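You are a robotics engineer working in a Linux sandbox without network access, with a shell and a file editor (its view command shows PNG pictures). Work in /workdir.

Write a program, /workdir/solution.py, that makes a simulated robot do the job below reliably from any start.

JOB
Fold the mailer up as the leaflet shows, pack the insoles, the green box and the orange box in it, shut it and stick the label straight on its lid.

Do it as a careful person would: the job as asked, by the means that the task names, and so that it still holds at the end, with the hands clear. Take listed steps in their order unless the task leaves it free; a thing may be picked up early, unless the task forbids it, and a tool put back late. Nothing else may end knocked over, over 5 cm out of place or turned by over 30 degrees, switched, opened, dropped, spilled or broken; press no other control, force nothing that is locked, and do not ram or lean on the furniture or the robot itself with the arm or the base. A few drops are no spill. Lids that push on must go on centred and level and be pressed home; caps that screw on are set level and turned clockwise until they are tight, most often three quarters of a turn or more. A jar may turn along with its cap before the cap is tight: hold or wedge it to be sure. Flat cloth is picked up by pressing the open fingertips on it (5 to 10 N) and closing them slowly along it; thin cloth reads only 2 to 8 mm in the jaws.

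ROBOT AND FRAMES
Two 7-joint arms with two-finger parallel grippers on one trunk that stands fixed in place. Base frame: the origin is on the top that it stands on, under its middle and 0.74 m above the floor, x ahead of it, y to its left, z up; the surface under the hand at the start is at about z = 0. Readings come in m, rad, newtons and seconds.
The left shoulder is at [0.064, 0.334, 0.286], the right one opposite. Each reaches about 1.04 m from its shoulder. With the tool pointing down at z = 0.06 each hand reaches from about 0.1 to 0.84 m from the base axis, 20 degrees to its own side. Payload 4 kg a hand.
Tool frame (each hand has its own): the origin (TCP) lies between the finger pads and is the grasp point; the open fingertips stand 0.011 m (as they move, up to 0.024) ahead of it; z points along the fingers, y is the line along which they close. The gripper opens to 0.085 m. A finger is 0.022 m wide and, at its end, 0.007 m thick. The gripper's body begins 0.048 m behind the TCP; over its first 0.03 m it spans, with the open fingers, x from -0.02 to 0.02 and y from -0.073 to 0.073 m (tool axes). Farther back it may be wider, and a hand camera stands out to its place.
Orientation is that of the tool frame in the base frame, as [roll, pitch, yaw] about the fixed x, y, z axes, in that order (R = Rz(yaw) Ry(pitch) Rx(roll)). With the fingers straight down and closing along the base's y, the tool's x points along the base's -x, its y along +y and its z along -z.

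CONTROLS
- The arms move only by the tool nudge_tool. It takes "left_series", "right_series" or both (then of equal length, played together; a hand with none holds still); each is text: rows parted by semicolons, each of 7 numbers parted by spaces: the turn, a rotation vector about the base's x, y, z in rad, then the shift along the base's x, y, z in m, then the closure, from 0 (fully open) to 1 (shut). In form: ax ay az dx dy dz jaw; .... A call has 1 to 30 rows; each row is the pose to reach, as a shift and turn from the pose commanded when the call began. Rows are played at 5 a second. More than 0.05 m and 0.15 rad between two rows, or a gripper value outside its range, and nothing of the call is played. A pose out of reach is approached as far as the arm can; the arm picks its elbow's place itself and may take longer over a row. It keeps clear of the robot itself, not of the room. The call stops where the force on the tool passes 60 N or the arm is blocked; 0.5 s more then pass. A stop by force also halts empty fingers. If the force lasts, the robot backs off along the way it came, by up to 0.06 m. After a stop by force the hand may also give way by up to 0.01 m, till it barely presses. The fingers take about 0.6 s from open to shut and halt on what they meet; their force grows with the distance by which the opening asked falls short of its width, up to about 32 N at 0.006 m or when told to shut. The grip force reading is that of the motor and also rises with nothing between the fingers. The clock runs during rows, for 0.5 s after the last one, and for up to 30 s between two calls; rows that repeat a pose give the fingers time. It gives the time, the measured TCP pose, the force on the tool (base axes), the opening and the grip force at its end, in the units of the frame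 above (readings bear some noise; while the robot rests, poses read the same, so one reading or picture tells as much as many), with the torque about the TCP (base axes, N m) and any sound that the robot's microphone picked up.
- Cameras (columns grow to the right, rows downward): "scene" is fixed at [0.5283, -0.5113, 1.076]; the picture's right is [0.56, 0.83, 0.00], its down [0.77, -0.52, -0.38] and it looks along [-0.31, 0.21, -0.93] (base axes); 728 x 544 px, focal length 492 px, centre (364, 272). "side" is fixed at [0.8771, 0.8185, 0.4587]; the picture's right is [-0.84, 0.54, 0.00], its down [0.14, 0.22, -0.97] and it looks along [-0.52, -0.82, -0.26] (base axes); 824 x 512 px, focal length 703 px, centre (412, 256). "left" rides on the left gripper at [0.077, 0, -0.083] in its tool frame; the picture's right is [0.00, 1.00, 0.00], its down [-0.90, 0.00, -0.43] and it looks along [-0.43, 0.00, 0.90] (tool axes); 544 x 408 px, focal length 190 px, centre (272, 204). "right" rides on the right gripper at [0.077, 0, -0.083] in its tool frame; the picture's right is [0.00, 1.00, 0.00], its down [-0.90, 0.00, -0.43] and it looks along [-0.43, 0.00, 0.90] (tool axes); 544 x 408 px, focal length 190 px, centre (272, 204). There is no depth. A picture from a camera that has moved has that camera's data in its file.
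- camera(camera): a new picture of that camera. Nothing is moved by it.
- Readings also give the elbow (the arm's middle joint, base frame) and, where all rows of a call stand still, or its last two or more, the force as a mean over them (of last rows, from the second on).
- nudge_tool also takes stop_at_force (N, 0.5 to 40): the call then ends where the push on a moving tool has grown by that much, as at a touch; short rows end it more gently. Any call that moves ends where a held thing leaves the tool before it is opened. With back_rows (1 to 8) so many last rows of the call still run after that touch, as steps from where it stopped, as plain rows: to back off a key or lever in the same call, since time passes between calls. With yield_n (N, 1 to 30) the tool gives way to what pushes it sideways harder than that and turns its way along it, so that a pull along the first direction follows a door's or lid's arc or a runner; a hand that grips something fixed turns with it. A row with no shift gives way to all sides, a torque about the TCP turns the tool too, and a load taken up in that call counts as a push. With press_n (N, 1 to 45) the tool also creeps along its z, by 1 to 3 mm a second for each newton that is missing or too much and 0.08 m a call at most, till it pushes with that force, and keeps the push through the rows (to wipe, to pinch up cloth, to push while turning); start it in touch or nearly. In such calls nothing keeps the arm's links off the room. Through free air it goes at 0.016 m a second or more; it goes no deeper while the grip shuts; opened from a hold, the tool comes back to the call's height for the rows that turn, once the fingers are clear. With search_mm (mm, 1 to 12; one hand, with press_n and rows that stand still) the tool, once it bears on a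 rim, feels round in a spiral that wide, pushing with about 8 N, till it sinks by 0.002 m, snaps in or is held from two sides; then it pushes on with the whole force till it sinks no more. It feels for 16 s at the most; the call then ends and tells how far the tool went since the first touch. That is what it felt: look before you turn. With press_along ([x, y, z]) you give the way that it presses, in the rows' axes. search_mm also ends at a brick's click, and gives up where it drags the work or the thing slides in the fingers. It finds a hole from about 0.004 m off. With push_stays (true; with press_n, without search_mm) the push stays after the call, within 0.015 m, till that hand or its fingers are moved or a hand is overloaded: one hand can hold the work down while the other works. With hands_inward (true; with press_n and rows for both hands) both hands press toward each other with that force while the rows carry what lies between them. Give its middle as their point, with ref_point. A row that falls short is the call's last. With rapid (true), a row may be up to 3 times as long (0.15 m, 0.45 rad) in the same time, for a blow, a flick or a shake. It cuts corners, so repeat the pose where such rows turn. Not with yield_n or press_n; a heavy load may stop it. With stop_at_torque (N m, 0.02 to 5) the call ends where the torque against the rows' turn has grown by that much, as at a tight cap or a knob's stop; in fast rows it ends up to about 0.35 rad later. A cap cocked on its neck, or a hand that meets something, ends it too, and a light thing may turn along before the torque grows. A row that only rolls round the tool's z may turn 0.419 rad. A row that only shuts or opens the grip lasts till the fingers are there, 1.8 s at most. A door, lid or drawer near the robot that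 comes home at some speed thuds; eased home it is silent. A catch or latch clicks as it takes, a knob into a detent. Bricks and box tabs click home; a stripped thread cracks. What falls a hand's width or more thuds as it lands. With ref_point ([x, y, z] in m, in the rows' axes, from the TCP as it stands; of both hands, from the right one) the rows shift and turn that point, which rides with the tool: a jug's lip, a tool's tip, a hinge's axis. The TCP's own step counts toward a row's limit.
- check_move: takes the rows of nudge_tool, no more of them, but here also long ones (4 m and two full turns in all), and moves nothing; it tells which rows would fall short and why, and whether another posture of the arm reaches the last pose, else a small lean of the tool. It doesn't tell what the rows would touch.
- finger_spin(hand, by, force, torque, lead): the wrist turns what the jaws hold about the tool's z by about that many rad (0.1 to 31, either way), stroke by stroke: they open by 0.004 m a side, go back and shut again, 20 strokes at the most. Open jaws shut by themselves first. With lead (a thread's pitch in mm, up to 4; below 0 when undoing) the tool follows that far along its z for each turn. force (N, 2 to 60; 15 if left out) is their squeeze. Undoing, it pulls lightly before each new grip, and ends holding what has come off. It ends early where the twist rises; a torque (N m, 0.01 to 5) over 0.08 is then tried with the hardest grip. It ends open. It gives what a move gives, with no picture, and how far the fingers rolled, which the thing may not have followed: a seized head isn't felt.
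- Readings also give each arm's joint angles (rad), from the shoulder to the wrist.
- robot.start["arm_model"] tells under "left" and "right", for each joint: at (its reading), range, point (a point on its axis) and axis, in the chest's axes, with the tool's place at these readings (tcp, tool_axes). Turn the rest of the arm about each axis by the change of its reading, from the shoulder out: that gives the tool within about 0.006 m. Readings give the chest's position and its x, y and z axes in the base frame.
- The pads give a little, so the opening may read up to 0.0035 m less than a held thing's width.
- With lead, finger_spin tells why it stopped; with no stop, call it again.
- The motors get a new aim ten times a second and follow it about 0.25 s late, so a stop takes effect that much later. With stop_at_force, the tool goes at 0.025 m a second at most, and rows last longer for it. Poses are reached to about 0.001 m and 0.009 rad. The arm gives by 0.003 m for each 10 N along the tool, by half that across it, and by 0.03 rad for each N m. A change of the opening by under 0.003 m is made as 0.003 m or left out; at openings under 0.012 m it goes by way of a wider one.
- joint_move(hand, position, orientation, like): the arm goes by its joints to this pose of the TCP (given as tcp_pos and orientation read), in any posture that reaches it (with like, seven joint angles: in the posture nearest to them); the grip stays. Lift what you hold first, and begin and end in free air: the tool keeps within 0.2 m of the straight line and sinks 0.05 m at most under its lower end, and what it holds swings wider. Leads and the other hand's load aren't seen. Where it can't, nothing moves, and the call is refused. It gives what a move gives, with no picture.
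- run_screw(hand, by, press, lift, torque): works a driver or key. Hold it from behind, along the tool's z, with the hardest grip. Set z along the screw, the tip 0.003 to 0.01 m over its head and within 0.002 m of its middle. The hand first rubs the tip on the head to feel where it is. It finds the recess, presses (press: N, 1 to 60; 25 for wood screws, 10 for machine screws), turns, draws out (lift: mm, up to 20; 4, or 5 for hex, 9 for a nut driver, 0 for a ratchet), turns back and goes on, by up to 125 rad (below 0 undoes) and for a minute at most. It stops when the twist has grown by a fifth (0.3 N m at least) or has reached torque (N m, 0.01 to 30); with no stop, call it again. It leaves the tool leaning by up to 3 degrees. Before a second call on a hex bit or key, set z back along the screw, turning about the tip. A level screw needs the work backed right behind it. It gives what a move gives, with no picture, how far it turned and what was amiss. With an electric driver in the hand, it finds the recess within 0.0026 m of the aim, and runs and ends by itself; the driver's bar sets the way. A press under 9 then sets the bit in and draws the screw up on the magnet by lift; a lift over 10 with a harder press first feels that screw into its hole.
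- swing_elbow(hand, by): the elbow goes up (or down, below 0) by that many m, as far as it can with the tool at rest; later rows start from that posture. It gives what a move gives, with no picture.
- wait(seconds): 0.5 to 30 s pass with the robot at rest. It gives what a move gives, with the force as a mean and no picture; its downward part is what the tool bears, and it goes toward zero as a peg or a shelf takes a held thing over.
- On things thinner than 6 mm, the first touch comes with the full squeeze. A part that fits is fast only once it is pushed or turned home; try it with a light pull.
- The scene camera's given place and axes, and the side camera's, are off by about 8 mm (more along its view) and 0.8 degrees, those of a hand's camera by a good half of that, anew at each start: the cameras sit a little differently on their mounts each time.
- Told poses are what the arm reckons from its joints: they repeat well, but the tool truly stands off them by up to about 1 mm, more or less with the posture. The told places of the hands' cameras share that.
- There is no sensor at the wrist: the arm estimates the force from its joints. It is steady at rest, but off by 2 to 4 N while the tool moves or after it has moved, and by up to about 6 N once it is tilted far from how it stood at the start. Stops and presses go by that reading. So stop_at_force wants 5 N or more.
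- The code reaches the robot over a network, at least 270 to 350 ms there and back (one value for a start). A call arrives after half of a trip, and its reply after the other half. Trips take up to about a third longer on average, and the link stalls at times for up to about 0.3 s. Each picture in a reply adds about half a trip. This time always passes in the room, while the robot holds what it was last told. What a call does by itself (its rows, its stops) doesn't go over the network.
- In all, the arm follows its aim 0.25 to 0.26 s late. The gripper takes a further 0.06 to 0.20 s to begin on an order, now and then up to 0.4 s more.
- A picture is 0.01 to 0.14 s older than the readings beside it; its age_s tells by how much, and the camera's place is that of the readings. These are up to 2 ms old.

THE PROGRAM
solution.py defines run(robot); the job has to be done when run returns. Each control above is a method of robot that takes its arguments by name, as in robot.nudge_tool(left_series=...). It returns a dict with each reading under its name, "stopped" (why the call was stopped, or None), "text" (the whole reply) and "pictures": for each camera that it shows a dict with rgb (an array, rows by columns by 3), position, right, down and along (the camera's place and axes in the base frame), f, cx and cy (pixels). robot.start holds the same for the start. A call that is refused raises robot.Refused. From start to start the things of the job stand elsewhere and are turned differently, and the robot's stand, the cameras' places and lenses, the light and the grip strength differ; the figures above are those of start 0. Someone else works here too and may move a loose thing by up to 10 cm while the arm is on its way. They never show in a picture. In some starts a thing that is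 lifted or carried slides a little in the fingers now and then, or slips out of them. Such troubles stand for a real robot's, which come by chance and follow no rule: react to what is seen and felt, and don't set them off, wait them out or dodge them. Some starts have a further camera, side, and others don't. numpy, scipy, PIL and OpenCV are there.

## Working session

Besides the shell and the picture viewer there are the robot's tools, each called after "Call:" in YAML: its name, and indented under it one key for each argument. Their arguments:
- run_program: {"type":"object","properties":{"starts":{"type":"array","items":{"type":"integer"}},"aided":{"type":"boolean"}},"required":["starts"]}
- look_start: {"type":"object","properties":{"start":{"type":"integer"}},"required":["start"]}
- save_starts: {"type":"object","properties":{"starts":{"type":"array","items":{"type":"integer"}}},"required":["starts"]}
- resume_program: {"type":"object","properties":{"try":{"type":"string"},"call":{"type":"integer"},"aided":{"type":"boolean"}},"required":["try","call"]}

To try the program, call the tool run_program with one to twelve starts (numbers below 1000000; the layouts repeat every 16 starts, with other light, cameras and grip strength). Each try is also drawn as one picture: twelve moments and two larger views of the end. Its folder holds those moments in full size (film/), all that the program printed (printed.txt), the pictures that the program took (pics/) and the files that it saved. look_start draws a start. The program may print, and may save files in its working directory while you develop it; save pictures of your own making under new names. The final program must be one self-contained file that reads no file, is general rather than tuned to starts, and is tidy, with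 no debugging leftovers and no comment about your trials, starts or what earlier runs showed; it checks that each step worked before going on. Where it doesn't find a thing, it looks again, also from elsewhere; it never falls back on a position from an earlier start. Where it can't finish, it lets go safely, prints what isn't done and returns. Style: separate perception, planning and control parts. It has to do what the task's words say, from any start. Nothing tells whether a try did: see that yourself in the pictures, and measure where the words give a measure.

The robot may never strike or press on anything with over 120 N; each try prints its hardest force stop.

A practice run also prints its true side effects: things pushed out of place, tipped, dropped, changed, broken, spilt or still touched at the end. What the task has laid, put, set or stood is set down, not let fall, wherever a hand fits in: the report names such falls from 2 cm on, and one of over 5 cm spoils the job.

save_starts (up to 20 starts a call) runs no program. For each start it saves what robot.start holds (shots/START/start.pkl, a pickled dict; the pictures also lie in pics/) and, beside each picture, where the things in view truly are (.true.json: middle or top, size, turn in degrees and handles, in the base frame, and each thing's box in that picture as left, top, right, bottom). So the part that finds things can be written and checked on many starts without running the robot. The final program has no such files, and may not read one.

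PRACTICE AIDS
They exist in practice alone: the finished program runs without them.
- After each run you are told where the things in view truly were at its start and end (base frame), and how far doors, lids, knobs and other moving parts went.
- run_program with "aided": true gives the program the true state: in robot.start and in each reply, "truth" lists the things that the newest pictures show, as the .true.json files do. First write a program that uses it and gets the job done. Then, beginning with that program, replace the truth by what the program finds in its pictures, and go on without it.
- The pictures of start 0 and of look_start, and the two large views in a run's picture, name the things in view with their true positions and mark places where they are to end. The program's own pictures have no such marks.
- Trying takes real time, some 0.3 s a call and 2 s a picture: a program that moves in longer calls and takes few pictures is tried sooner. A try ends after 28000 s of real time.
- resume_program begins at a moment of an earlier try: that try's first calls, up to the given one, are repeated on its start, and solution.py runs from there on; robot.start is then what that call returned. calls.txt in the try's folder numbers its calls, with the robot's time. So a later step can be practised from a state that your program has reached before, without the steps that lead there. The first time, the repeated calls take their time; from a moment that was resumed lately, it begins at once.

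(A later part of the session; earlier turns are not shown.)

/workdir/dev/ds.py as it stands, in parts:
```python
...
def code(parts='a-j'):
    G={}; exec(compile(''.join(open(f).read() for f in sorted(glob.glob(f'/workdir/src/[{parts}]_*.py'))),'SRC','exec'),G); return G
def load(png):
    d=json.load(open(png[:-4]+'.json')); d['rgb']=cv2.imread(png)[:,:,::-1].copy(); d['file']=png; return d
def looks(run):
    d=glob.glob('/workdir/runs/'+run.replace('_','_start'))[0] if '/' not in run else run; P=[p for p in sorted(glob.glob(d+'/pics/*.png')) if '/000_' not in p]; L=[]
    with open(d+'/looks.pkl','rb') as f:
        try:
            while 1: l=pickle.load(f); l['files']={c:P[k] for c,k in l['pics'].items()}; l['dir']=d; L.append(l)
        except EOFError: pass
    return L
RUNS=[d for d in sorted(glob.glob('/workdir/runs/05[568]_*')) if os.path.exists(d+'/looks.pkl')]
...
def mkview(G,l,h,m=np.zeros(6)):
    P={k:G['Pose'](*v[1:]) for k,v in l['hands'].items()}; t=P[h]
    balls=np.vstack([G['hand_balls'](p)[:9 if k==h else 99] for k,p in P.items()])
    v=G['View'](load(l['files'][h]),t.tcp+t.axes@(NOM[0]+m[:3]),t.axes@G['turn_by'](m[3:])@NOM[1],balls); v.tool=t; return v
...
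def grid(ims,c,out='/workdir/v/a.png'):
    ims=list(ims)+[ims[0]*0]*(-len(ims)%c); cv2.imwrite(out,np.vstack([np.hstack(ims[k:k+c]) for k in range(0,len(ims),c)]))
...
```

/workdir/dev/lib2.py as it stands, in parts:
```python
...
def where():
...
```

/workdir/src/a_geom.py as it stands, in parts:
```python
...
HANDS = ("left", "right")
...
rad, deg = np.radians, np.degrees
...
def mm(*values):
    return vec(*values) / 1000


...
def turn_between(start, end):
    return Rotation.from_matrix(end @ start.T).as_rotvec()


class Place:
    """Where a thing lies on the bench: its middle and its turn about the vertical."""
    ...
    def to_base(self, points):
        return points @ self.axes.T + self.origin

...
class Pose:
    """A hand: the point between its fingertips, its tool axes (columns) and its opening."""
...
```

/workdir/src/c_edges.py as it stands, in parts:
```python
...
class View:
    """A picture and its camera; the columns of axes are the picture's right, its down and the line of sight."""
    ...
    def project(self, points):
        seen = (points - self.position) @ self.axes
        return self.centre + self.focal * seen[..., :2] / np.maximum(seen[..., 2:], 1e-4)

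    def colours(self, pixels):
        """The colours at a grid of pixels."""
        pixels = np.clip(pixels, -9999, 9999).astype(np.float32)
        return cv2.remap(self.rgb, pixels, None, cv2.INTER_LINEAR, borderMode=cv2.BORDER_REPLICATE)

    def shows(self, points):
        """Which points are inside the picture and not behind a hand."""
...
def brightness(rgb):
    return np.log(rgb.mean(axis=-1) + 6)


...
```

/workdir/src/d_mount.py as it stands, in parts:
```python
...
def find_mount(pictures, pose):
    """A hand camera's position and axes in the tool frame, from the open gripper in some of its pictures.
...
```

Call:
run_program:
  starts: [65,66,68,69,72,74,76,77,78,79]
  aided: true

```text
start 65: the program ran to its end; ended at 29 s after 12 calls; force stops 0; side effects: none; picture: runs/060_start65/film.png
truly, at the start (base frame, m): mailer middle [0.157, -0.172, 0.002], turned 106.0 degrees; insoles middle [0.182, -0.628, 0.017], turned -173.0 degrees; mailer inside top [0.153, -0.173, 0.003], turned 106.0 degrees; green box middle [0.173, -0.548, 0.017], turned -173.0 degrees; orange box middle [0.163, -0.463, 0.017], turned -173.0 degrees; label middle [0.107, 0.163, 0.075], turned 62.0 degrees; work t-shirt middle [-0.102, -0.782, 0.048], its own corners (two of the hem, then the upper outer ends) [[-0.111, -0.688, 0.008], [-0.083, -0.792, 0.006], [-0.231, -0.701, 0.016], [-0.043, -0.713, 0.005]], the middle of its top edge [-0.135, -0.892, 0.008], 12% lying open; laundry tub middle [-0.125, -0.79, 0.043], turned -180.0 degrees; mailer right front ear middle [0.201, -0.043, 0.002], turned to -0.0 degrees (shut 90.0, open 0.0); mailer front wall middle [0.233, -0.15, 0.002], turned to 0.0 degrees (shut 90.0, open 0.0); goods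 board middle [0.173, -0.553, 0.005], turned -173.0 degrees; mailer right outer wall middle [0.122, -0.053, 0.002], turned to -0.0 degrees (shut 90.0, open 0.0); mailer right wall top middle [0.113, -0.021, 0.002], turned to -0.0 degrees (shut 90.0, open 0.0); mailer left front ear middle [0.263, -0.257, 0.002], turned to -0.0 degrees (shut 90.0, open 0.0); mailer right inner wall middle [0.103, 0.011, 0.002], turned to -0.0 degrees (shut 90.0, open 0.0)
truly, at the end (base frame, m): mailer middle [0.157, -0.172, 0.002], turned 106.0 degrees; insoles middle [0.182, -0.628, 0.017], turned -173.0 degrees; mailer inside top [0.153, -0.173, 0.003], turned 106.0 degrees; green box middle [0.173, -0.548, 0.017], turned -173.0 degrees; orange box middle [0.163, -0.463, 0.017], turned -173.0 degrees; label middle [0.107, 0.163, 0.075], turned 62.0 degrees; mailer right front ear middle [0.201, -0.043, 0.002], turned to -0.0 degrees (shut 90.0, open 0.0); mailer front wall middle [0.233, -0.15, 0.002], turned to 0.0 degrees (shut 90.0, open 0.0); mailer right outer wall middle [0.122, -0.053, 0.002], turned to -0.0 degrees (shut 90.0, open 0.0); mailer right wall top middle [0.113, -0.021, 0.002], turned to -0.0 degrees (shut 90.0, open 0.0); mailer right inner wall middle [0.103, 0.011, 0.002], turned to -0.0 degrees (shut 90.0, open 0.0); mailer left front ear middle [0.263, -0.257, 0.002], turned to -0.0 degrees (shut 90.0, open 0.0); label feeder middle [0.062, 0.186, 0.038], turned 62.0 degrees; mailer right back ear middle [0.051, -0.087, 0.002], turned to 0.0 degrees (shut 90.0, open 0.0)
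truly, parts that move: mailer right front ear turns from 90 (shut) to 0 (open) degrees: -0 at the start, -0 to -0 on the way, -0 at the end; mailer front wall turns from 90 (shut) to 0 (open) degrees: 0 at the start, 0 to 0 on the way, 0 at the end; mailer right outer wall turns from 90 (shut) to 0 (open) degrees: -0 at the start, -0 to -0 on the way, -0 at the end; mailer right wall top turns from 90 (shut) to 0 (open) degrees: -0 at the start, -0 to -0 on the way, -0 at the end; mailer left front ear turns from 90 (shut) to 0 (open) degrees: -0 at the start, -0 to -0 on the way, -0 at the end; mailer right inner wall turns from 90 (shut) to 0 (open) degrees: -0 at the start, -0 to -0 on the way, -0 at the end; mailer left inner wall turns from 90 (shut) to 0 (open) degrees: -0 at the start, -0 to -0 on the way, -0 at the end; mailer left wall top turns from 90 (shut) to 0 (open) degrees: -0 at the start, -0 to -0 on the way, -0 at the end
[12] t26 M(157,-172,106)

start 66: the program ran to its end; ended at 29 s after 10 calls; force stops 0; side effects: none; picture: runs/060_start66/film.png
truly, at the start (base frame, m): mailer middle [0.194, -0.166, 0.002], turned 98.0 degrees; insoles middle [0.204, -0.698, 0.017], turned 180.0 degrees; mailer inside top [0.19, -0.167, 0.003], turned 98.0 degrees; green box middle [0.205, -0.618, 0.017], turned 180.0 degrees; orange box middle [0.205, -0.533, 0.017], turned 180.0 degrees; label middle [0.15, 0.129, 0.075], turned 86.0 degrees; goods board middle [0.205, -0.623, 0.005], turned 180.0 degrees; work t-shirt middle [-0.052, -0.832, 0.048], its own corners (two of the hem, then the upper outer ends) [[-0.061, -0.738, 0.008], [-0.033, -0.842, 0.006], [-0.181, -0.751, 0.016], [0.007, -0.763, 0.005]], the middle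 of its top edge [-0.085, -0.942, 0.008], 12% lying open; mailer right front ear middle [0.255, -0.045, 0.002], turned to -0.0 degrees (shut 90.0, open 0.0); mailer front wall middle [0.273, -0.154, 0.002], turned to 0.0 degrees (shut 90.0, open 0.0); laundry tub middle [-0.075, -0.84, 0.043], turned -180.0 degrees; mailer right outer wall middle [0.176, -0.043, 0.002], turned to -0.0 degrees (shut 90.0, open 0.0); mailer right wall top middle [0.171, -0.01, 0.002], turned to -0.0 degrees (shut 90.0, open 0.0); mailer right inner wall middle [0.166, 0.023, 0.002], turned to -0.0 degrees (shut 90.0, open 0.0); mailer left front ear middle [0.288, -0.265, 0.002], turned to -0.0 degrees (shut 90.0, open 0.0); mailer right back ear middle [0.101, -0.067, 0.002], turned to 0.0 degrees (shut 90.0, open 0.0)
truly, at the end (base frame, m): mailer middle [0.194, -0.166, 0.002], turned 98.0 degrees; insoles middle [0.204, -0.698, 0.017], turned 180.0 degrees; mailer inside top [0.19, -0.167, 0.003], turned 98.0 degrees; green box middle [0.205, -0.618, 0.017], turned 180.0 degrees; orange box middle [0.205, -0.533, 0.017], turned 180.0 degrees; label middle [0.15, 0.129, 0.075], turned 86.0 degrees; mailer right front ear middle [0.255, -0.045, 0.002], turned to -0.0 degrees (shut 90.0, open 0.0); mailer right wall top middle [0.171, -0.01, 0.002], turned to -0.0 degrees (shut 90.0, open 0.0); mailer right inner wall middle [0.166, 0.023, 0.002], turned to -0.0 degrees (shut 90.0, open 0.0); mailer right outer wall middle [0.176, -0.043, 0.002], turned to -0.0 degrees (shut 90.0, open 0.0); mailer front wall middle [0.273, -0.154, 0.002], turned to 0.0 degrees (shut 90.0, open 0.0); label feeder middle [0.1, 0.133, 0.038], turned 86.0 degrees; mailer right back ear middle [0.101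, -0.067, 0.002], turned to 0.0 degrees (shut 90.0, open 0.0); mailer left front ear middle [0.288, -0.265, 0.002], turned to -0.0 degrees (shut 90.0, open 0.0); mailer back wall middle [0.116, -0.178, 0.002], turned to -0.0 degrees (shut 90.0, open 0.0)
truly, parts that move: mailer right front ear turns from 90 (shut) to 0 (open) degrees: -0 at the start, -0 to -0 on the way, -0 at the end; mailer front wall turns from 90 (shut) to 0 (open) degrees: 0 at the start, 0 to 0 on the way, 0 at the end; mailer right outer wall turns from 90 (shut) to 0 (open) degrees: -0 at the start, -0 to -0 on the way, -0 at the end; mailer right wall top turns from 90 (shut) to 0 (open) degrees: -0 at the start, -0 to -0 on the way, -0 at the end; mailer right inner wall turns from 90 (shut) to 0 (open) degrees: -0 at the start, -0 to -0 on the way, -0 at the end; mailer left front ear turns from 90 (shut) to 0 (open) degrees: -0 at the start, -0 to -0 on the way, -0 at the end; mailer right back ear turns from 90 (shut) to 0 (open) degrees: 0 at the start, 0 to 0 on the way, 0 at the end; mailer left inner wall turns from 90 (shut) to 0 (open) degrees: -0 at the start, -0 to -0 on the way, -0 at the end
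[10] t27 M(194,-166,98)

start 68: the program ran to its end; ended at 28 s after 12 calls; force stops 0; side effects: none; picture: runs/060_start68/film.png
truly, at the start (base frame, m): mailer middle [0.222, -0.276, 0.002], turned 87.0 degrees; insoles middle [0.086, -0.572, 0.017], turned 68.0 degrees; mailer inside top [0.218, -0.276, 0.003], turned 87.0 degrees; green box middle [0.161, -0.602, 0.017], turned 68.0 degrees; orange box middle [0.24, -0.634, 0.017], turned 68.0 degrees; label middle [0.204, 0.139, 0.075], turned 88.0 degrees; work t-shirt middle [-0.052, -0.882, 0.048], its own corners (two of the hem, then the upper outer ends) [[-0.061, -0.788, 0.008], [-0.033, -0.892, 0.006], [-0.181, -0.801, 0.016], [0.007, -0.813, 0.005]], the middle of its top edge [-0.085, -0.992, 0.008], 12% lying open; mailer right front ear middle [0.305, -0.168, 0.002], turned to -0.0 degrees (shut 90.0, open 0.0); mailer right inner wall middle [0.231, -0.085, 0.002], turned to -0.0 degrees (shut 90.0, open 0.0); mailer right wall top middle [0.229, -0.118, 0.002], turned to -0.0 degrees (shut 90.0, open 0.0); mailer right outer wall middle [0.228, -0.152, 0.002], turned to -0.0 degrees (shut 90.0, open 0.0); laundry tub middle [-0.075, -0.89, 0.043], turned -180.0 degrees; mailer front wall middle [0.301, -0.279, 0.002], turned to 0.0 degrees (shut 90.0, open 0.0); mailer right back ear middle [0.149, -0.161, 0.002], turned to 0.0 degrees (shut 90.0, open 0.0); goods board middle [0.157, -0.601, 0.005], turned 68.0 degrees; label feeder middle [0.154, 0.141, 0.038], turned 88.0 degrees
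truly, at the end (base frame, m): mailer middle [0.222, -0.276, 0.002], turned 87.0 degrees; insoles middle [0.086, -0.572, 0.017], turned 68.0 degrees; mailer inside top [0.218, -0.276, 0.003], turned 87.0 degrees; green box middle [0.161, -0.602, 0.017], turned 68.0 degrees; orange box middle [0.24, -0.634, 0.017], turned 68.0 degrees; label middle [0.204, 0.139, 0.075], turned 88.0 degrees; mailer right inner wall middle [0.231, -0.085, 0.002], turned to -0.0 degrees (shut 90.0, open 0.0); label feeder middle [0.154, 0.141, 0.038], turned 88.0 degrees; mailer right wall top middle [0.229, -0.118, 0.002], turned to -0.0 degrees (shut 90.0, open 0.0); mailer right front ear middle [0.305, -0.168, 0.002], turned to -0.0 degrees (shut 90.0, open 0.0); mailer right outer wall middle [0.228, -0.152, 0.002], turned to -0.0 degrees (shut 90.0, open 0.0); mailer right back ear middle [0.149, -0.161, 0.002], turned to 0.0 degrees (shut 90.0, open 0.0); mailer front wall middle [0.301, -0.279, 0.002], turned to 0.0 degrees (shut 90.0, open 0.0); mailer right lid wing middle [0.07, -0.165, 0.002], turned to 0.0 degrees (shut 90.0, open 0.0)
truly, parts that move: mailer right front ear turns from 90 (shut) to 0 (open) degrees: -0 at the start, -0 to -0 on the way, -0 at the end; mailer right inner wall turns from 90 (shut) to 0 (open) degrees: -0 at the start, -0 to -0 on the way, -0 at the end; mailer right wall top turns from 90 (shut) to 0 (open) degrees: -0 at the start, -0 to -0 on the way, -0 at the end; mailer right outer wall turns from 90 (shut) to 0 (open) degrees: -0 at the start, -0 to -0 on the way, -0 at the end; mailer front wall turns from 90 (shut) to 0 (open) degrees: 0 at the start, 0 to 0 on the way, 0 at the end; mailer right back ear turns from 90 (shut) to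 0 (open) degrees: 0 at the start, 0 to 0 on the way, 0 at the end; mailer left front ear turns from 90 (shut) to 0 (open) degrees: -0 at the start, -0 to -0 on the way, -0 at the end; mailer left inner wall turns from 90 (shut) to 0 (open) degrees: -0 at the start, -0 to -0 on the way, -0 at the end
[12] t25 M(222,-276,87)

start 69: the program ran to its end; ended at 30 s after 10 calls; force stops 0; side effects: none; picture: runs/060_start69/film.png
truly, at the start (base frame, m): mailer middle [0.187, -0.134, 0.002], turned 55.0 degrees; insoles middle [0.249, -0.485, 0.017], turned -14.0 degrees; mailer inside top [0.183, -0.131, 0.003], turned 55.0 degrees; green box middle [0.23, -0.563, 0.017], turned -14.0 degrees; orange box middle [0.21, -0.645, 0.017], turned -14.0 degrees; label middle [0.2, 0.146, 0.075], turned 88.0 degrees; goods board middle [0.231, -0.558, 0.005], turned -14.0 degrees; mailer right inner wall middle [0.297, 0.022, 0.002], turned to -0.0 degrees (shut 90.0, open 0.0); mailer right front ear middle [0.315, -0.088, 0.002], turned to -0.0 degrees (shut 90.0, open 0.0); mailer right wall top middle [0.278, -0.005, 0.002], turned to -0.0 degrees (shut 90.0, open 0.0); mailer right outer wall middle [0.259, -0.033, 0.002], turned to -0.0 degrees (shut 90.0, open 0.0); mailer right back ear middle [0.188, 0.002, 0.002], turned to 0.0 degrees (shut 90.0, open 0.0); mailer front wall middle [0.251, -0.179, 0.002], turned to 0.0 degrees (shut 90.0, open 0.0); label feeder middle [0.15, 0.147, 0.038], turned 88.0 degrees; mailer right lid wing middle [0.119, 0.043, 0.002], turned to 0.0 degrees (shut 90.0, open 0.0); mailer back wall middle [0.122, -0.087, 0.002], turned to -0.0 degrees (shut 90.0, open 0.0)
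truly, at the end (base frame, m): mailer middle [0.187, -0.134, 0.002], turned 55.0 degrees; insoles middle [0.249, -0.485, 0.017], turned -14.0 degrees; mailer inside top [0.183, -0.131, 0.003], turned 55.0 degrees; green box middle [0.23, -0.563, 0.017], turned -14.0 degrees; orange box middle [0.21, -0.645, 0.017], turned -14.0 degrees; label middle [0.2, 0.146, 0.075], turned 88.0 degrees; mailer right inner wall middle [0.297, 0.022, 0.002], turned to -0.0 degrees (shut 90.0, open 0.0); mailer right wall top middle [0.278, -0.005, 0.002], turned to -0.0 degrees (shut 90.0, open 0.0); mailer right outer wall middle [0.259, -0.033, 0.002], turned to -0.0 degrees (shut 90.0, open 0.0); mailer right front ear middle [0.315, -0.088, 0.002], turned to -0.0 degrees (shut 90.0, open 0.0); mailer right back ear middle [0.188, 0.002, 0.002], turned to 0.0 degrees (shut 90.0, open 0.0); label feeder middle [0.15, 0.147, 0.038], turned 88.0 degrees; mailer front wall middle [0.251, -0.179, 0.002], turned to 0.0 degrees (shut 90.0, open 0.0); mailer right lid wing middle [0.119, 0.043, 0.002], turned to 0.0 degrees (shut 90.0, open 0.0); mailer back wall middle [0.122, -0.087, 0.002], turned to -0.0 degrees (shut 90.0, open 0.0); mailer lid middle [0.058, -0.042, 0.002], turned to -0.0 degrees (shut 90.0, open 0.0)
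truly, parts that move: mailer right inner wall turns from 90 (shut) to 0 (open) degrees: -0 at the start, -0 to -0 on the way, -0 at the end; mailer right front ear turns from 90 (shut) to 0 (open) degrees: -0 at the start, -0 to -0 on the way, -0 at the end; mailer right wall top turns from 90 (shut) to 0 (open) degrees: -0 at the start, -0 to -0 on the way, -0 at the end; mailer right outer wall turns from 90 (shut) to 0 (open) degrees: -0 at the start, -0 to -0 on the way, -0 at the end; mailer right back ear turns from 90 (shut) to 0 (open) degrees: 0 at the start, 0 to 0 on the way, 0 at the end; mailer front wall turns from 90 (shut) to 0 (open) degrees: 0 at the start, 0 to 0 on the way, 0 at the end; mailer right lid wing turns from 90 (shut) to 0 (open) degrees: 0 at the start, 0 to 0 on the way, 0 at the end; mailer back wall turns from 90 (shut) to 0 (open) degrees: -0 at the start, -0 to -0 on the way, -0 at the end
[10] t28 M(187,-134,55)

start 72: the program ran to its end; ended at 27 s after 10 calls; force stops 0; side effects: none; picture: runs/060_start72/film.png
truly, at the start (base frame, m): mailer middle [0.103, 0.165, 0.002], turned -75.0 degrees; insoles middle [0.259, 0.51, 0.017], turned -102.0 degrees; mailer inside top [0.107, 0.166, 0.003], turned -75.0 degrees; green box middle [0.18, 0.527, 0.017], turned -102.0 degrees; orange box middle [0.097, 0.544, 0.017], turned -102.0 degrees; label middle [0.152, -0.126, 0.075], turned -65.0 degrees; mailer leaflet middle [0.481, 0.157, 0.133], turned -100.0 degrees; mailer right lid wing middle [0.282, 0.106, 0.002], turned to 0.0 degrees (shut 90.0, open 0.0); label feeder middle [0.197, -0.105, 0.038], turned -65.0 degrees; mailer right back ear middle [0.207, 0.078, 0.002], turned to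 0.0 degrees (shut 90.0, open 0.0); mailer tuck flap middle [0.327, 0.226, 0.002], turned to -0.0 degrees (shut 90.0, open 0.0); work t-shirt middle [0.352, 0.832, 0.048], its own corners (two of the hem, then the upper outer ends) [[0.361, 0.738, 0.008], [0.333, 0.842, 0.006], [0.481, 0.751, 0.016], [0.293, 0.763, 0.005]], the middle of its top edge [0.385, 0.942, 0.008], 12% lying open; mailer right inner wall middle [0.153, -0.019, 0.002], turned to -0.0 degrees (shut 90.0, open 0.0); mailer lid middle [0.255, 0.206, 0.002], turned to -0.0 degrees (shut 90.0, open 0.0); mailer right wall top middle [0.144, 0.013, 0.002], turned to -0.0 degrees (shut 90.0, open 0.0); mailer right outer wall middle [0.135, 0.045, 0.002], turned to -0.0 degrees (shut 90.0, open 0.0)
truly, at the end (base frame, m): mailer middle [0.103, 0.165, 0.002], turned -75.0 degrees; insoles middle [0.259, 0.51, 0.017], turned -102.0 degrees; mailer inside top [0.107, 0.166, 0.003], turned -75.0 degrees; green box middle [0.18, 0.527, 0.017], turned -102.0 degrees; orange box middle [0.097, 0.544, 0.017], turned -102.0 degrees; label middle [0.152, -0.126, 0.075], turned -65.0 degrees; label feeder middle [0.197, -0.105, 0.038], turned -65.0 degrees; mailer leaflet middle [0.481, 0.157, 0.133], turned -100.0 degrees; mailer right lid wing middle [0.282, 0.106, 0.002], turned to 0.0 degrees (shut 90.0, open 0.0); mailer right back ear middle [0.207, 0.078, 0.002], turned to 0.0 degrees (shut 90.0, open 0.0); mailer right inner wall middle [0.153, -0.019, 0.002], turned to -0.0 degrees (shut 90.0, open 0.0); mailer right wall top middle [0.144, 0.013, 0.002], turned to -0.0 degrees (shut 90.0, open 0.0); mailer right outer wall middle [0.135, 0.045, 0.002], turned to -0.0 degrees (shut 90.0, open 0.0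); mailer lid middle [0.255, 0.206, 0.002], turned to -0.0 degrees (shut 90.0, open 0.0); mailer tuck flap middle [0.327, 0.226, 0.002], turned to -0.0 degrees (shut 90.0, open 0.0); mailer back wall middle [0.18, 0.186, 0.002], turned to -0.0 degrees (shut 90.0, open 0.0)
truly, parts that move: mailer right lid wing turns from 90 (shut) to 0 (open) degrees: 0 at the start, 0 to 0 on the way, 0 at the end; mailer right back ear turns from 90 (shut) to 0 (open) degrees: 0 at the start, 0 to 0 on the way, 0 at the end; mailer tuck flap turns from 90 (shut) to 0 (open) degrees: -0 at the start, -0 to -0 on the way, -0 at the end; mailer right inner wall turns from 90 (shut) to 0 (open) degrees: -0 at the start, -0 to -0 on the way, -0 at the end; mailer lid turns from 90 (shut) to 0 (open) degrees: -0 at the start, -0 to -0 on the way, -0 at the end; mailer right wall top turns from 90 (shut) to 0 (open) degrees: -0 at the start, -0 to -0 on the way, -0 at the end; mailer right outer wall turns from 90 (shut) to 0 (open) degrees: -0 at the start, -0 to -0 on the way, -0 at the end; mailer left lid wing turns from 90 (shut) to 0 (open) degrees: 0 at the start, 0 to 0 on the way, 0 at the end
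[10] t26 M(103,165,-75)

start 74: the program ran to its end; ended at 30 s after 10 calls; force stops 0; side effects: none; picture: runs/060_start74/film.png
truly, at the start (base frame, m): mailer middle [0.211, -0.173, 0.002], turned 65.0 degrees; insoles middle [0.039, -0.554, 0.017], turned 93.0 degrees; mailer inside top [0.207, -0.171, 0.003], turned 65.0 degrees; green box middle [0.119, -0.55, 0.017], turned 93.0 degrees; orange box middle [0.204, -0.546, 0.017], turned 93.0 degrees; label middle [0.179, 0.145, 0.075], turned 99.0 degrees; mailer right front ear middle [0.328, -0.104, 0.002], turned to -0.0 degrees (shut 90.0, open 0.0); mailer right inner wall middle [0.291, 0.001, 0.002], turned to -0.0 degrees (shut 90.0, open 0.0); mailer right wall top middle [0.277, -0.029, 0.002], turned to -0.0 degrees (shut 90.0, open 0.0); mailer right outer wall middle [0.263, -0.06, 0.002], turned to -0.0 degrees (shut 90.0, open 0.0); mailer front wall middle [0.283, -0.206, 0.002], turned to 0.0 degrees (shut 90.0, open 0.0); mailer right back ear middle [0.187, -0.039, 0.002], turned to 0.0 degrees (shut 90.0, open 0.0); mailer back wall middle [0.139, -0.14, 0.002], turned to -0.0 degrees (shut 90.0, open 0.0); mailer right lid wing middle [0.112, -0.013, 0.002], turned to 0.0 degrees (shut 90.0, open 0.0); goods board middle [0.114, -0.551, 0.005], turned 93.0 degrees; label feeder middle [0.129, 0.137, 0.038], turned 99.0 degrees
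truly, at the end (base frame, m): mailer middle [0.211, -0.173, 0.002], turned 65.0 degrees; insoles middle [0.039, -0.554, 0.017], turned 93.0 degrees; mailer inside top [0.207, -0.171, 0.003], turned 65.0 degrees; green box middle [0.119, -0.55, 0.017], turned 93.0 degrees; orange box middle [0.204, -0.546, 0.017], turned 93.0 degrees; label middle [0.179, 0.145, 0.075], turned 99.0 degrees; mailer right inner wall middle [0.291, 0.001, 0.002], turned to -0.0 degrees (shut 90.0, open 0.0); mailer right wall top middle [0.277, -0.029, 0.002], turned to -0.0 degrees (shut 90.0, open 0.0); mailer right outer wall middle [0.263, -0.06, 0.002], turned to -0.0 degrees (shut 90.0, open 0.0); mailer right front ear middle [0.328, -0.104, 0.002], turned to -0.0 degrees (shut 90.0, open 0.0); mailer right back ear middle [0.187, -0.039, 0.002], turned to 0.0 degrees (shut 90.0, open 0.0); label feeder middle [0.129, 0.137, 0.038], turned 99.0 degrees; mailer right lid wing middle [0.112, -0.013, 0.002], turned to 0.0 degrees (shut 90.0, open 0.0); mailer front wall middle [0.283, -0.206, 0.002], turned to 0.0 degrees (shut 90.0, open 0.0); mailer back wall middle [0.139, -0.14, 0.002], turned to -0.0 degrees (shut 90.0, open 0.0); mailer lid middle [0.068, -0.107, 0.002], turned to -0.0 degrees (shut 90.0, open 0.0)
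truly, parts that move: mailer right front ear turns from 90 (shut) to 0 (open) degrees: -0 at the start, -0 to -0 on the way, -0 at the end; mailer right inner wall turns from 90 (shut) to 0 (open) degrees: -0 at the start, -0 to -0 on the way, -0 at the end; mailer right wall top turns from 90 (shut) to 0 (open) degrees: -0 at the start, -0 to -0 on the way, -0 at the end; mailer right outer wall turns from 90 (shut) to 0 (open) degrees: -0 at the start, -0 to -0 on the way, -0 at the end; mailer front wall turns from 90 (shut) to 0 (open) degrees: 0 at the start, 0 to 0 on the way, 0 at the end; mailer right back ear turns from 90 (shut) to 0 (open) degrees: 0 at the start, 0 to 0 on the way, 0 at the end; mailer back wall turns from 90 (shut) to 0 (open) degrees: -0 at the start, -0 to -0 on the way, -0 at the end; mailer right lid wing turns from 90 (shut) to 0 (open) degrees: 0 at the start, 0 to 0 on the way, 0 at the end
[10] t28 M(211,-173,65)

start 76: the program ran to its end; ended at 28 s after 10 calls; force stops 0; side effects: none; picture: runs/060_start76/film.png
truly, at the start (base frame, m): mailer middle [0.223, -0.235, 0.002], turned 81.0 degrees; insoles middle [0.243, -0.715, 0.017], turned -177.0 degrees; mailer inside top [0.219, -0.234, 0.003], turned 81.0 degrees; green box middle [0.24, -0.634, 0.017], turned -177.0 degrees; orange box middle [0.236, -0.549, 0.017], turned -177.0 degrees; label middle [0.194, 0.05, 0.075], turned 75.0 degrees; goods board middle [0.24, -0.639, 0.005], turned -177.0 degrees; work t-shirt middle [-0.052, -0.882, 0.048], its own corners (two of the hem, then the upper outer ends) [[-0.061, -0.788, 0.008], [-0.033, -0.892, 0.006], [-0.181, -0.801, 0.016], [0.007, -0.813, 0.005]], the middle of its top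 edge [-0.085, -0.992, 0.008], 12% lying open; mailer right front ear middle [0.318, -0.138, 0.002], turned to -0.0 degrees (shut 90.0, open 0.0); laundry tub middle [-0.075, -0.89, 0.043], turned -180.0 degrees; mailer right inner wall middle [0.253, -0.047, 0.002], turned to -0.0 degrees (shut 90.0, open 0.0); mailer right wall top middle [0.248, -0.079, 0.002], turned to -0.0 degrees (shut 90.0, open 0.0); mailer front wall middle [0.301, -0.248, 0.002], turned to 0.0 degrees (shut 90.0, open 0.0); mailer right outer wall middle [0.243, -0.113, 0.002], turned to -0.0 degrees (shut 90.0, open 0.0); mailer left inner wall middle [0.192, -0.423, 0.002], turned to -0.0 degrees (shut 90.0, open 0.0)
truly, at the end (base frame, m): mailer middle [0.223, -0.235, 0.002], turned 81.0 degrees; insoles middle [0.243, -0.715, 0.017], turned -177.0 degrees; mailer inside top [0.219, -0.234, 0.003], turned 81.0 degrees; green box middle [0.24, -0.634, 0.017], turned -177.0 degrees; orange box middle [0.236, -0.549, 0.017], turned -177.0 degrees; label middle [0.194, 0.05, 0.075], turned 75.0 degrees; mailer right inner wall middle [0.253, -0.047, 0.002], turned to -0.0 degrees (shut 90.0, open 0.0); mailer right wall top middle [0.248, -0.079, 0.002], turned to -0.0 degrees (shut 90.0, open 0.0); label feeder middle [0.145, 0.063, 0.038], turned 75.0 degrees; mailer right front ear middle [0.318, -0.138, 0.002], turned to -0.0 degrees (shut 90.0, open 0.0); mailer right outer wall middle [0.243, -0.113, 0.002], turned to -0.0 degrees (shut 90.0, open 0.0); mailer right back ear middle [0.164, -0.113, 0.002], turned to 0.0 degrees (shut 90.0, open 0.0); mailer front wall middle [0.301, -0.248, 0.002], turned to 0.0 degrees (shut 90.0, open 0.0); mailer right lid wing middle [0.084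, -0.107, 0.002], turned to 0.0 degrees (shut 90.0, open 0.0); mailer back wall middle [0.144, -0.222, 0.002], turned to -0.0 degrees (shut 90.0, open 0.0)
truly, parts that move: mailer right front ear turns from 90 (shut) to 0 (open) degrees: -0 at the start, -0 to -0 on the way, -0 at the end; mailer right inner wall turns from 90 (shut) to 0 (open) degrees: -0 at the start, -0 to -0 on the way, -0 at the end; mailer right wall top turns from 90 (shut) to 0 (open) degrees: -0 at the start, -0 to -0 on the way, -0 at the end; mailer front wall turns from 90 (shut) to 0 (open) degrees: 0 at the start, 0 to 0 on the way, 0 at the end; mailer right outer wall turns from 90 (shut) to 0 (open) degrees: -0 at the start, -0 to -0 on the way, -0 at the end; mailer left inner wall turns from 90 (shut) to 0 (open) degrees: -0 at the start, -0 to -0 on the way, -0 at the end; mailer left front ear turns from 90 (shut) to 0 (open) degrees: -0 at the start, -0 to -0 on the way, -0 at the end; mailer left wall top turns from 90 (shut) to 0 (open) degrees: -0 at the start, -0 to -0 on the way, -0 at the end
[10] t27 M(223,-235,81)

start 77: the program ran to its end; ended at 28 s after 10 calls; force stops 0; side effects: none; picture: runs/060_start77/film.png
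truly, at the start (base frame, m): mailer middle [0.214, -0.193, 0.002], turned 73.0 degrees; insoles middle [0.198, -0.72, 0.017], turned 178.0 degrees; mailer inside top [0.21, -0.192, 0.003], turned 73.0 degrees; green box middle [0.201, -0.64, 0.017], turned 178.0 degrees; orange box middle [0.204, -0.555, 0.017], turned 178.0 degrees; label middle [0.189, 0.149, 0.075], turned 75.0 degrees; goods board middle [0.201, -0.645, 0.005], turned 178.0 degrees; work t-shirt middle [-0.052, -0.832, 0.048], its own corners (two of the hem, then the upper outer ends) [[-0.061, -0.738, 0.008], [-0.033, -0.842, 0.006], [-0.181, -0.751, 0.016], [0.007, -0.763, 0.005]], the middle of its top edge [-0.085, -0.942, 0.008], 12% lying open; mailer right front ear middle [0.321, -0.109, 0.002], turned to -0.0 degrees (shut 90.0, open 0.0); laundry tub middle [-0.075, -0.84, 0.043], turned -180.0 degrees; mailer right inner wall middle [0.269, -0.01, 0.002], turned to -0.0 degrees (shut 90.0, open 0.0); mailer right wall top middle [0.259, -0.042, 0.002], turned to -0.0 degrees (shut 90.0, open 0.0); mailer right outer wall middle [0.25, -0.074, 0.002], turned to -0.0 degrees (shut 90.0, open 0.0); mailer front wall middle [0.29, -0.216, 0.002], turned to 0.0 degrees (shut 90.0, open 0.0)
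truly, at the end (base frame, m): mailer middle [0.214, -0.193, 0.002], turned 73.0 degrees; insoles middle [0.198, -0.72, 0.017], turned 178.0 degrees; mailer inside top [0.21, -0.192, 0.003], turned 73.0 degrees; green box middle [0.201, -0.64, 0.017], turned 178.0 degrees; orange box middle [0.204, -0.555, 0.017], turned 178.0 degrees; label middle [0.189, 0.149, 0.075], turned 75.0 degrees; mailer right inner wall middle [0.269, -0.01, 0.002], turned to -0.0 degrees (shut 90.0, open 0.0); mailer right wall top middle [0.259, -0.042, 0.002], turned to -0.0 degrees (shut 90.0, open 0.0); mailer right outer wall middle [0.25, -0.074, 0.002], turned to -0.0 degrees (shut 90.0, open 0.0); mailer right front ear middle [0.321, -0.109, 0.002], turned to -0.0 degrees (shut 90.0, open 0.0); mailer right back ear middle [0.171, -0.064, 0.002], turned to 0.0 degrees (shut 90.0, open 0.0); label feeder middle [0.141, 0.162, 0.038], turned 75.0 degrees; mailer front wall middle [0.29, -0.216, 0.002], turned to 0.0 degrees (shut 90.0, open 0.0); mailer right lid wing middle [0.093, -0.048, 0.002], turned to 0.0 degrees (shut 90.0, open 0.0); mailer back wall middle [0.138, -0.17, 0.002], turned to -0.0 degrees (shut 90.0, open 0.0); mailer lid middle [0.063, -0.147, 0.002], turned to -0.0 degrees (shut 90.0, open 0.0)
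truly, parts that move: mailer right front ear turns from 90 (shut) to 0 (open) degrees: -0 at the start, -0 to -0 on the way, -0 at the end; mailer right inner wall turns from 90 (shut) to 0 (open) degrees: -0 at the start, -0 to -0 on the way, -0 at the end; mailer right wall top turns from 90 (shut) to 0 (open) degrees: -0 at the start, -0 to -0 on the way, -0 at the end; mailer right outer wall turns from 90 (shut) to 0 (open) degrees: -0 at the start, -0 to -0 on the way, -0 at the end; mailer front wall turns from 90 (shut) to 0 (open) degrees: 0 at the start, 0 to 0 on the way, 0 at the end; mailer left front ear turns from 90 (shut) to 0 (open) degrees: -0 at the start, -0 to -0 on the way, -0 at the end; mailer left inner wall turns from 90 (shut) to 0 (open) degrees: -0 at the start, -0 to -0 on the way, -0 at the end; mailer left wall top turns from 90 (shut) to 0 (open) degrees: -0 at the start, -0 to -0 on the way, -0 at the end
[10] t27 M(214,-193,73)

start 78: the program ran to its end; ended at 28 s after 10 calls; force stops 0; side effects: none; picture: runs/060_start78/film.png
truly, at the start (base frame, m): mailer middle [0.222, -0.173, 0.002], turned 75.0 degrees; insoles middle [0.076, -0.592, 0.017], turned 94.0 degrees; mailer inside top [0.218, -0.172, 0.003], turned 75.0 degrees; green box middle [0.156, -0.586, 0.017], turned 94.0 degrees; orange box middle [0.241, -0.58, 0.017], turned 94.0 degrees; label middle [0.179, 0.109, 0.075], turned 105.0 degrees; mailer right front ear middle [0.327, -0.086, 0.002], turned to -0.0 degrees (shut 90.0, open 0.0); work t-shirt middle [-0.052, -0.832, 0.048], its own corners (two of the hem, then the upper outer ends) [[-0.061, -0.738, 0.008], [-0.033, -0.842, 0.006], [-0.181, -0.751, 0.016],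 [0.007, -0.763, 0.005]], the middle of its top edge [-0.085, -0.942, 0.008], 12% lying open; mailer front wall middle [0.299, -0.194, 0.002], turned to 0.0 degrees (shut 90.0, open 0.0); goods board middle [0.151, -0.587, 0.005], turned 94.0 degrees; mailer right wall top middle [0.263, -0.021, 0.002], turned to -0.0 degrees (shut 90.0, open 0.0); mailer right outer wall middle [0.255, -0.054, 0.002], turned to -0.0 degrees (shut 90.0, open 0.0); mailer right inner wall middle [0.272, 0.011, 0.002], turned to -0.0 degrees (shut 90.0, open 0.0); laundry tub middle [-0.075, -0.84, 0.043], turned -180.0 degrees; mailer right back ear middle [0.176, -0.046, 0.002], turned to 0.0 degrees (shut 90.0, open 0.0); mailer left front ear middle [0.269, -0.301, 0.002], turned to -0.0 degrees (shut 90.0, open 0.0)
truly, at the end (base frame, m): mailer middle [0.222, -0.173, 0.002], turned 75.0 degrees; insoles middle [0.076, -0.592, 0.017], turned 94.0 degrees; mailer inside top [0.218, -0.172, 0.003], turned 75.0 degrees; green box middle [0.156, -0.586, 0.017], turned 94.0 degrees; orange box middle [0.241, -0.58, 0.017], turned 94.0 degrees; label middle [0.179, 0.109, 0.075], turned 105.0 degrees; mailer right inner wall middle [0.272, 0.011, 0.002], turned to -0.0 degrees (shut 90.0, open 0.0); mailer right wall top middle [0.263, -0.021, 0.002], turned to -0.0 degrees (shut 90.0, open 0.0); mailer right front ear middle [0.327, -0.086, 0.002], turned to -0.0 degrees (shut 90.0, open 0.0); mailer right outer wall middle [0.255, -0.054, 0.002], turned to -0.0 degrees (shut 90.0, open 0.0); label feeder middle [0.131, 0.096, 0.038], turned 105.0 degrees; mailer right back ear middle [0.176, -0.046, 0.002], turned to 0.0 degrees (shut 90.0, open 0.0); mailer front wall middle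 [0.299, -0.194, 0.002], turned to 0.0 degrees (shut 90.0, open 0.0); mailer right lid wing middle [0.098, -0.032, 0.002], turned to 0.0 degrees (shut 90.0, open 0.0); mailer back wall middle [0.145, -0.153, 0.002], turned to -0.0 degrees (shut 90.0, open 0.0); mailer lid middle [0.07, -0.132, 0.002], turned to -0.0 degrees (shut 90.0, open 0.0)
truly, parts that move: mailer right front ear turns from 90 (shut) to 0 (open) degrees: -0 at the start, -0 to -0 on the way, -0 at the end; mailer front wall turns from 90 (shut) to 0 (open) degrees: 0 at the start, 0 to 0 on the way, 0 at the end; mailer right wall top turns from 90 (shut) to 0 (open) degrees: -0 at the start, -0 to -0 on the way, -0 at the end; mailer right outer wall turns from 90 (shut) to 0 (open) degrees: -0 at the start, -0 to -0 on the way, -0 at the end; mailer right inner wall turns from 90 (shut) to 0 (open) degrees: -0 at the start, -0 to -0 on the way, -0 at the end; mailer right back ear turns from 90 (shut) to 0 (open) degrees: 0 at the start, 0 to 0 on the way, 0 at the end; mailer left front ear turns from 90 (shut) to 0 (open) degrees: -0 at the start, -0 to -0 on the way, -0 at the end; mailer left inner wall turns from 90 (shut) to 0 (open) degrees: -0 at the start, -0 to -0 on the way, -0 at the end
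[10] t26 M(222,-173,75)

start 79: the program ran to its end; ended at 31 s after 10 calls; force stops 0; side effects: none; picture: runs/060_start79/film.png
truly, at the start (base frame, m): mailer middle [0.152, -0.175, 0.002], turned 79.0 degrees; insoles middle [-0.008, -0.566, 0.017], turned 87.0 degrees; mailer inside top [0.148, -0.174, 0.003], turned 79.0 degrees; green box middle [0.072, -0.571, 0.017], turned 87.0 degrees; orange box middle [0.157, -0.576, 0.017], turned 87.0 degrees; label middle [0.108, 0.165, 0.075], turned 115.0 degrees; mailer left front ear middle [0.208, -0.299, 0.002], turned to -0.0 degrees (shut 90.0, open 0.0); mailer left inner wall middle [0.116, -0.363, 0.002], turned to -0.0 degrees (shut 90.0, open 0.0); mailer right front ear middle [0.25, -0.081, 0.002], turned to -0.0 degrees (shut 90.0, open 0.0); mailer left wall top middle [0.122, -0.33, 0.002], turned to -0.0 degrees (shut 90.0, open 0.0); mailer front wall middle [0.23, -0.19, 0.002], turned to 0.0 degrees (shut 90.0, open 0.0); mailer left outer wall middle [0.129, -0.297, 0.002], turned to -0.0 degrees (shut 90.0, open 0.0)
truly, at the end (base frame, m): mailer middle [0.152, -0.175, 0.002], turned 79.0 degrees; insoles middle [-0.008, -0.566, 0.017], turned 87.0 degrees; mailer inside top [0.148, -0.174, 0.003], turned 79.0 degrees; green box middle [0.072, -0.571, 0.017], turned 87.0 degrees; orange box middle [0.157, -0.576, 0.017], turned 87.0 degrees; label middle [0.108, 0.165, 0.075], turned 115.0 degrees; mailer right front ear middle [0.25, -0.081, 0.002], turned to -0.0 degrees (shut 90.0, open 0.0); mailer right inner wall middle [0.189, 0.012, 0.002], turned to -0.0 degrees (shut 90.0, open 0.0); mailer right wall top middle [0.182, -0.02, 0.002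], turned to -0.0 degrees (shut 90.0, open 0.0); mailer right outer wall middle [0.176, -0.053, 0.002], turned to -0.0 degrees (shut 90.0, open 0.0); mailer front wall middle [0.23, -0.19, 0.002], turned to 0.0 degrees (shut 90.0, open 0.0); mailer right back ear middle [0.097, -0.051, 0.002], turned to 0.0 degrees (shut 90.0, open 0.0); label feeder middle [0.063, 0.144, 0.038], turned 115.0 degrees; mailer back wall middle [0.074, -0.16, 0.002], turned to -0.0 degrees (shut 90.0, open 0.0); mailer right lid wing middle [0.018, -0.043, 0.002], turned to 0.0 degrees (shut 90.0, open 0.0)
truly, parts that move: mailer left front ear turns from 90 (shut) to 0 (open) degrees: -0 at the start, -0 to -0 on the way, -0 at the end; mailer left inner wall turns from 90 (shut) to 0 (open) degrees: -0 at the start, -0 to -0 on the way, -0 at the end; mailer right front ear turns from 90 (shut) to 0 (open) degrees: -0 at the start, -0 to -0 on the way, -0 at the end; mailer left wall top turns from 90 (shut) to 0 (open) degrees: -0 at the start, -0 to -0 on the way, -0 at the end; mailer front wall turns from 90 (shut) to 0 (open) degrees: 0 at the start, 0 to 0 on the way, 0 at the end; mailer left outer wall turns from 90 (shut) to 0 (open) degrees: -0 at the start, -0 to -0 on the way, -0 at the end; mailer right inner wall turns from 90 (shut) to 0 (open) degrees: -0 at the start, -0 to -0 on the way, -0 at the end; mailer right wall top turns from 90 (shut) to 0 (open) degrees: -0 at the start, -0 to -0 on the way, -0 at the end
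[10] t29 M(152,-175,79)
```

```bash
cd /workdir && cd dev && cat > o1.py <<'E'
from ds import *
G=code(); globals().update({k:v for k,v in G.items() if not k.startswith('__')})
ims=[]
for r in ('060_65','060_72','060_79','060_68'):
    l=looks(r)[0]
    V=[mkview(G,l,h) for h in HANDS]+[View(load(l['files']['scene']))]
    x,y=np.meshgrid(np.arange(-.2,.52,.003),np.arange(-.9,.9,.003),indexing='ij'); P=np.dstack([x,y,0*x])
    for v in V:
        c=v.colours(v.project(P)); s=v.shows(P); ims.append(np.uint8(c*np.where(s,1,.45)[...,None])[...,::-1])
grid(ims,3)
E
python3 o1.py
```

```text
(no output)
```

View /workdir/v/a.png

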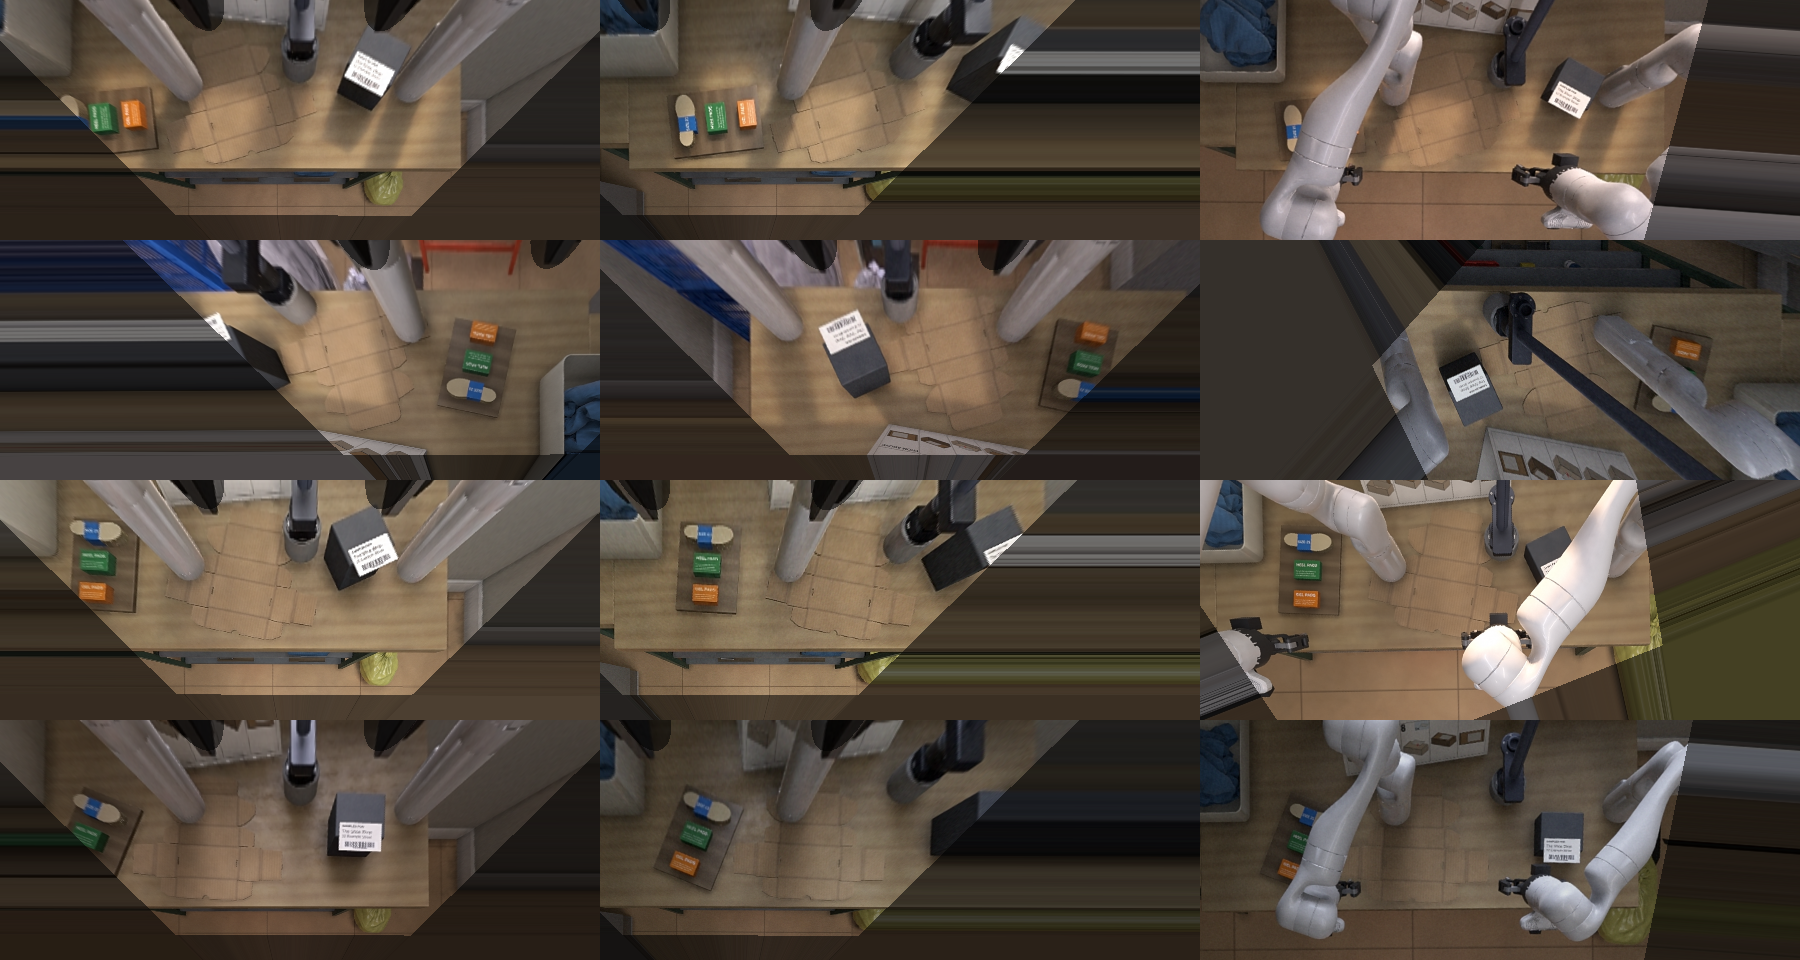

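```bash
cd /workdir/dev && cat tm.py && cat > o2.py <<'E'
from ds import *
G=code(); globals().update({k:v for k,v in G.items() if not k.startswith('__')})
M=pickle.load(open('mounts3.pkl','rb')); print(list(M.items())[0])
R2=sorted(glob.glob('/workdir/runs/060_*'))
for r in R2:
    l=looks(r)[0]
    for h in HANDS:
        (p,a),s=find_mount([load(f'{r}/pics/000_{h}.png'),load(l['files'][h])],Pose(*l['hands'][h][1:]))
        M[r,h]=np.r_[p-NOM[0],turn_between(NOM[1],a)]; print(round(s,2),end=' ')
pickle.dump(M,open('mounts3.pkl','wb'))
C={}
for r in RUNS+R2:
    L=looks(r); T=L[0]['truth']; seen=set()
    for l in L:
        if l['kind'] in seen or l['kind']=='mailer': continue
        seen.add(l['kind'])
        for h in HANDS:
            if h not in l['files']: continue
            v=mkview(G,l,h,M[r,h])
            for nm,t,x,y,w,z in(('green','green box',0,0,18,25),('orange','orange box',0,0,16,25),('band','insoles',-10,0,14,25),('cream','insoles',38,0,12,25),('board','green box',55,0,6,9),('label','label',0,0,28,75),('feeder','label',0,70,25,75),('card','mailer',0,0,30,3)):
                if t not in T or l['kind'] not in('survey',t): continue
                P=Place(*T[t]['centre'][:2],rad(T[t]['yaw'])).to_base(np.array([[mm(x+a,y+b,z) for a in np.linspace(-w,w,9)] for b in np.linspace(-w,w,9)]))
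                if v.shows(P).all():
                    c=np.log(np.median(v.colours(v.project(P)).reshape(-1,3),0)+4); C.setdefault((nm,l['kind']=='survey'),[]).append([c[0]-c[1],c[2]-c[1],c.mean(),c.mean()-np.median(brightness(v.rgb))])
print()
for k,c in sorted(C.items()):
    c=np.array(c); print(k,len(c),' | '.join(' '.join('%5.2f'%x for x in np.percentile(c[:,i],[0,5,50,95,100])) for i in range(4)))
E
python3 o2.py
```

```text
from ds import *
import time
G=code(); globals().update(G); M1=pickle.load(open('mounts.pkl','rb')); M2=pickle.load(open('mounts2.pkl','rb')); np.set_printoptions(precision=2,suppress=True,linewidth=220); E=[]; S=[]; out={}; t=time.time()
for r,h in M1:
    l=looks(r)[0]; (p,A),s=find_mount([load(f'{r}/pics/000_{h}.png'),load(l['files'][h])],Pose(*l['hands'][h][1:])); m=np.r_[p-NOM[0],turn_between(NOM[1],A)]; out[r,h]=(m,None); S.append(s)
    d=m-M1[r,h][0]; q=np.array([-.03,0,.17]); E.append([*(m-M2[r,h][0]),*(d[:3]+np.cross(d[3:],q))])
E=np.array(E)*1000; print(E.std(0),E.mean(0),abs(E).max(0),np.sort(S),(time.time()-t)/len(S),sep='\n'); pickle.dump(out,open('mounts3.pkl','wb'))
(('/workdir/runs/055_start17', 'left'), (array([ 0.00456042,  0.00219051, -0.00162028, -0.01151673, -0.00410853,
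       -0.00625313]), None))
0.78 0.85 0.76 0.78 0.8 0.85 0.86 0.87 0.81 0.78 0.63 0.85 0.83 0.88 0.83 0.76 0.88 0.89 0.73 0.9 Traceback (most recent call last):
  File "/workdir/dev/o2.py", line 19, in <module>
    v=mkview(G,l,h,M[r,h])
  File "/workdir/dev/ds.py", line 28, in mkview
    v=G['View'](load(l['files'][h]),t.tcp+t.axes@(NOM[0]+m[:3]),t.axes@G['turn_by'](m[3:])@NOM[1],balls); v.tool=t; return v
                                                  ~~~~~~^~~~~~
ValueError: setting an array element with a sequence. The requested array has an inhomogeneous shape after 1 dimensions. The detected shape was (2,) + inhomogeneous part.
```

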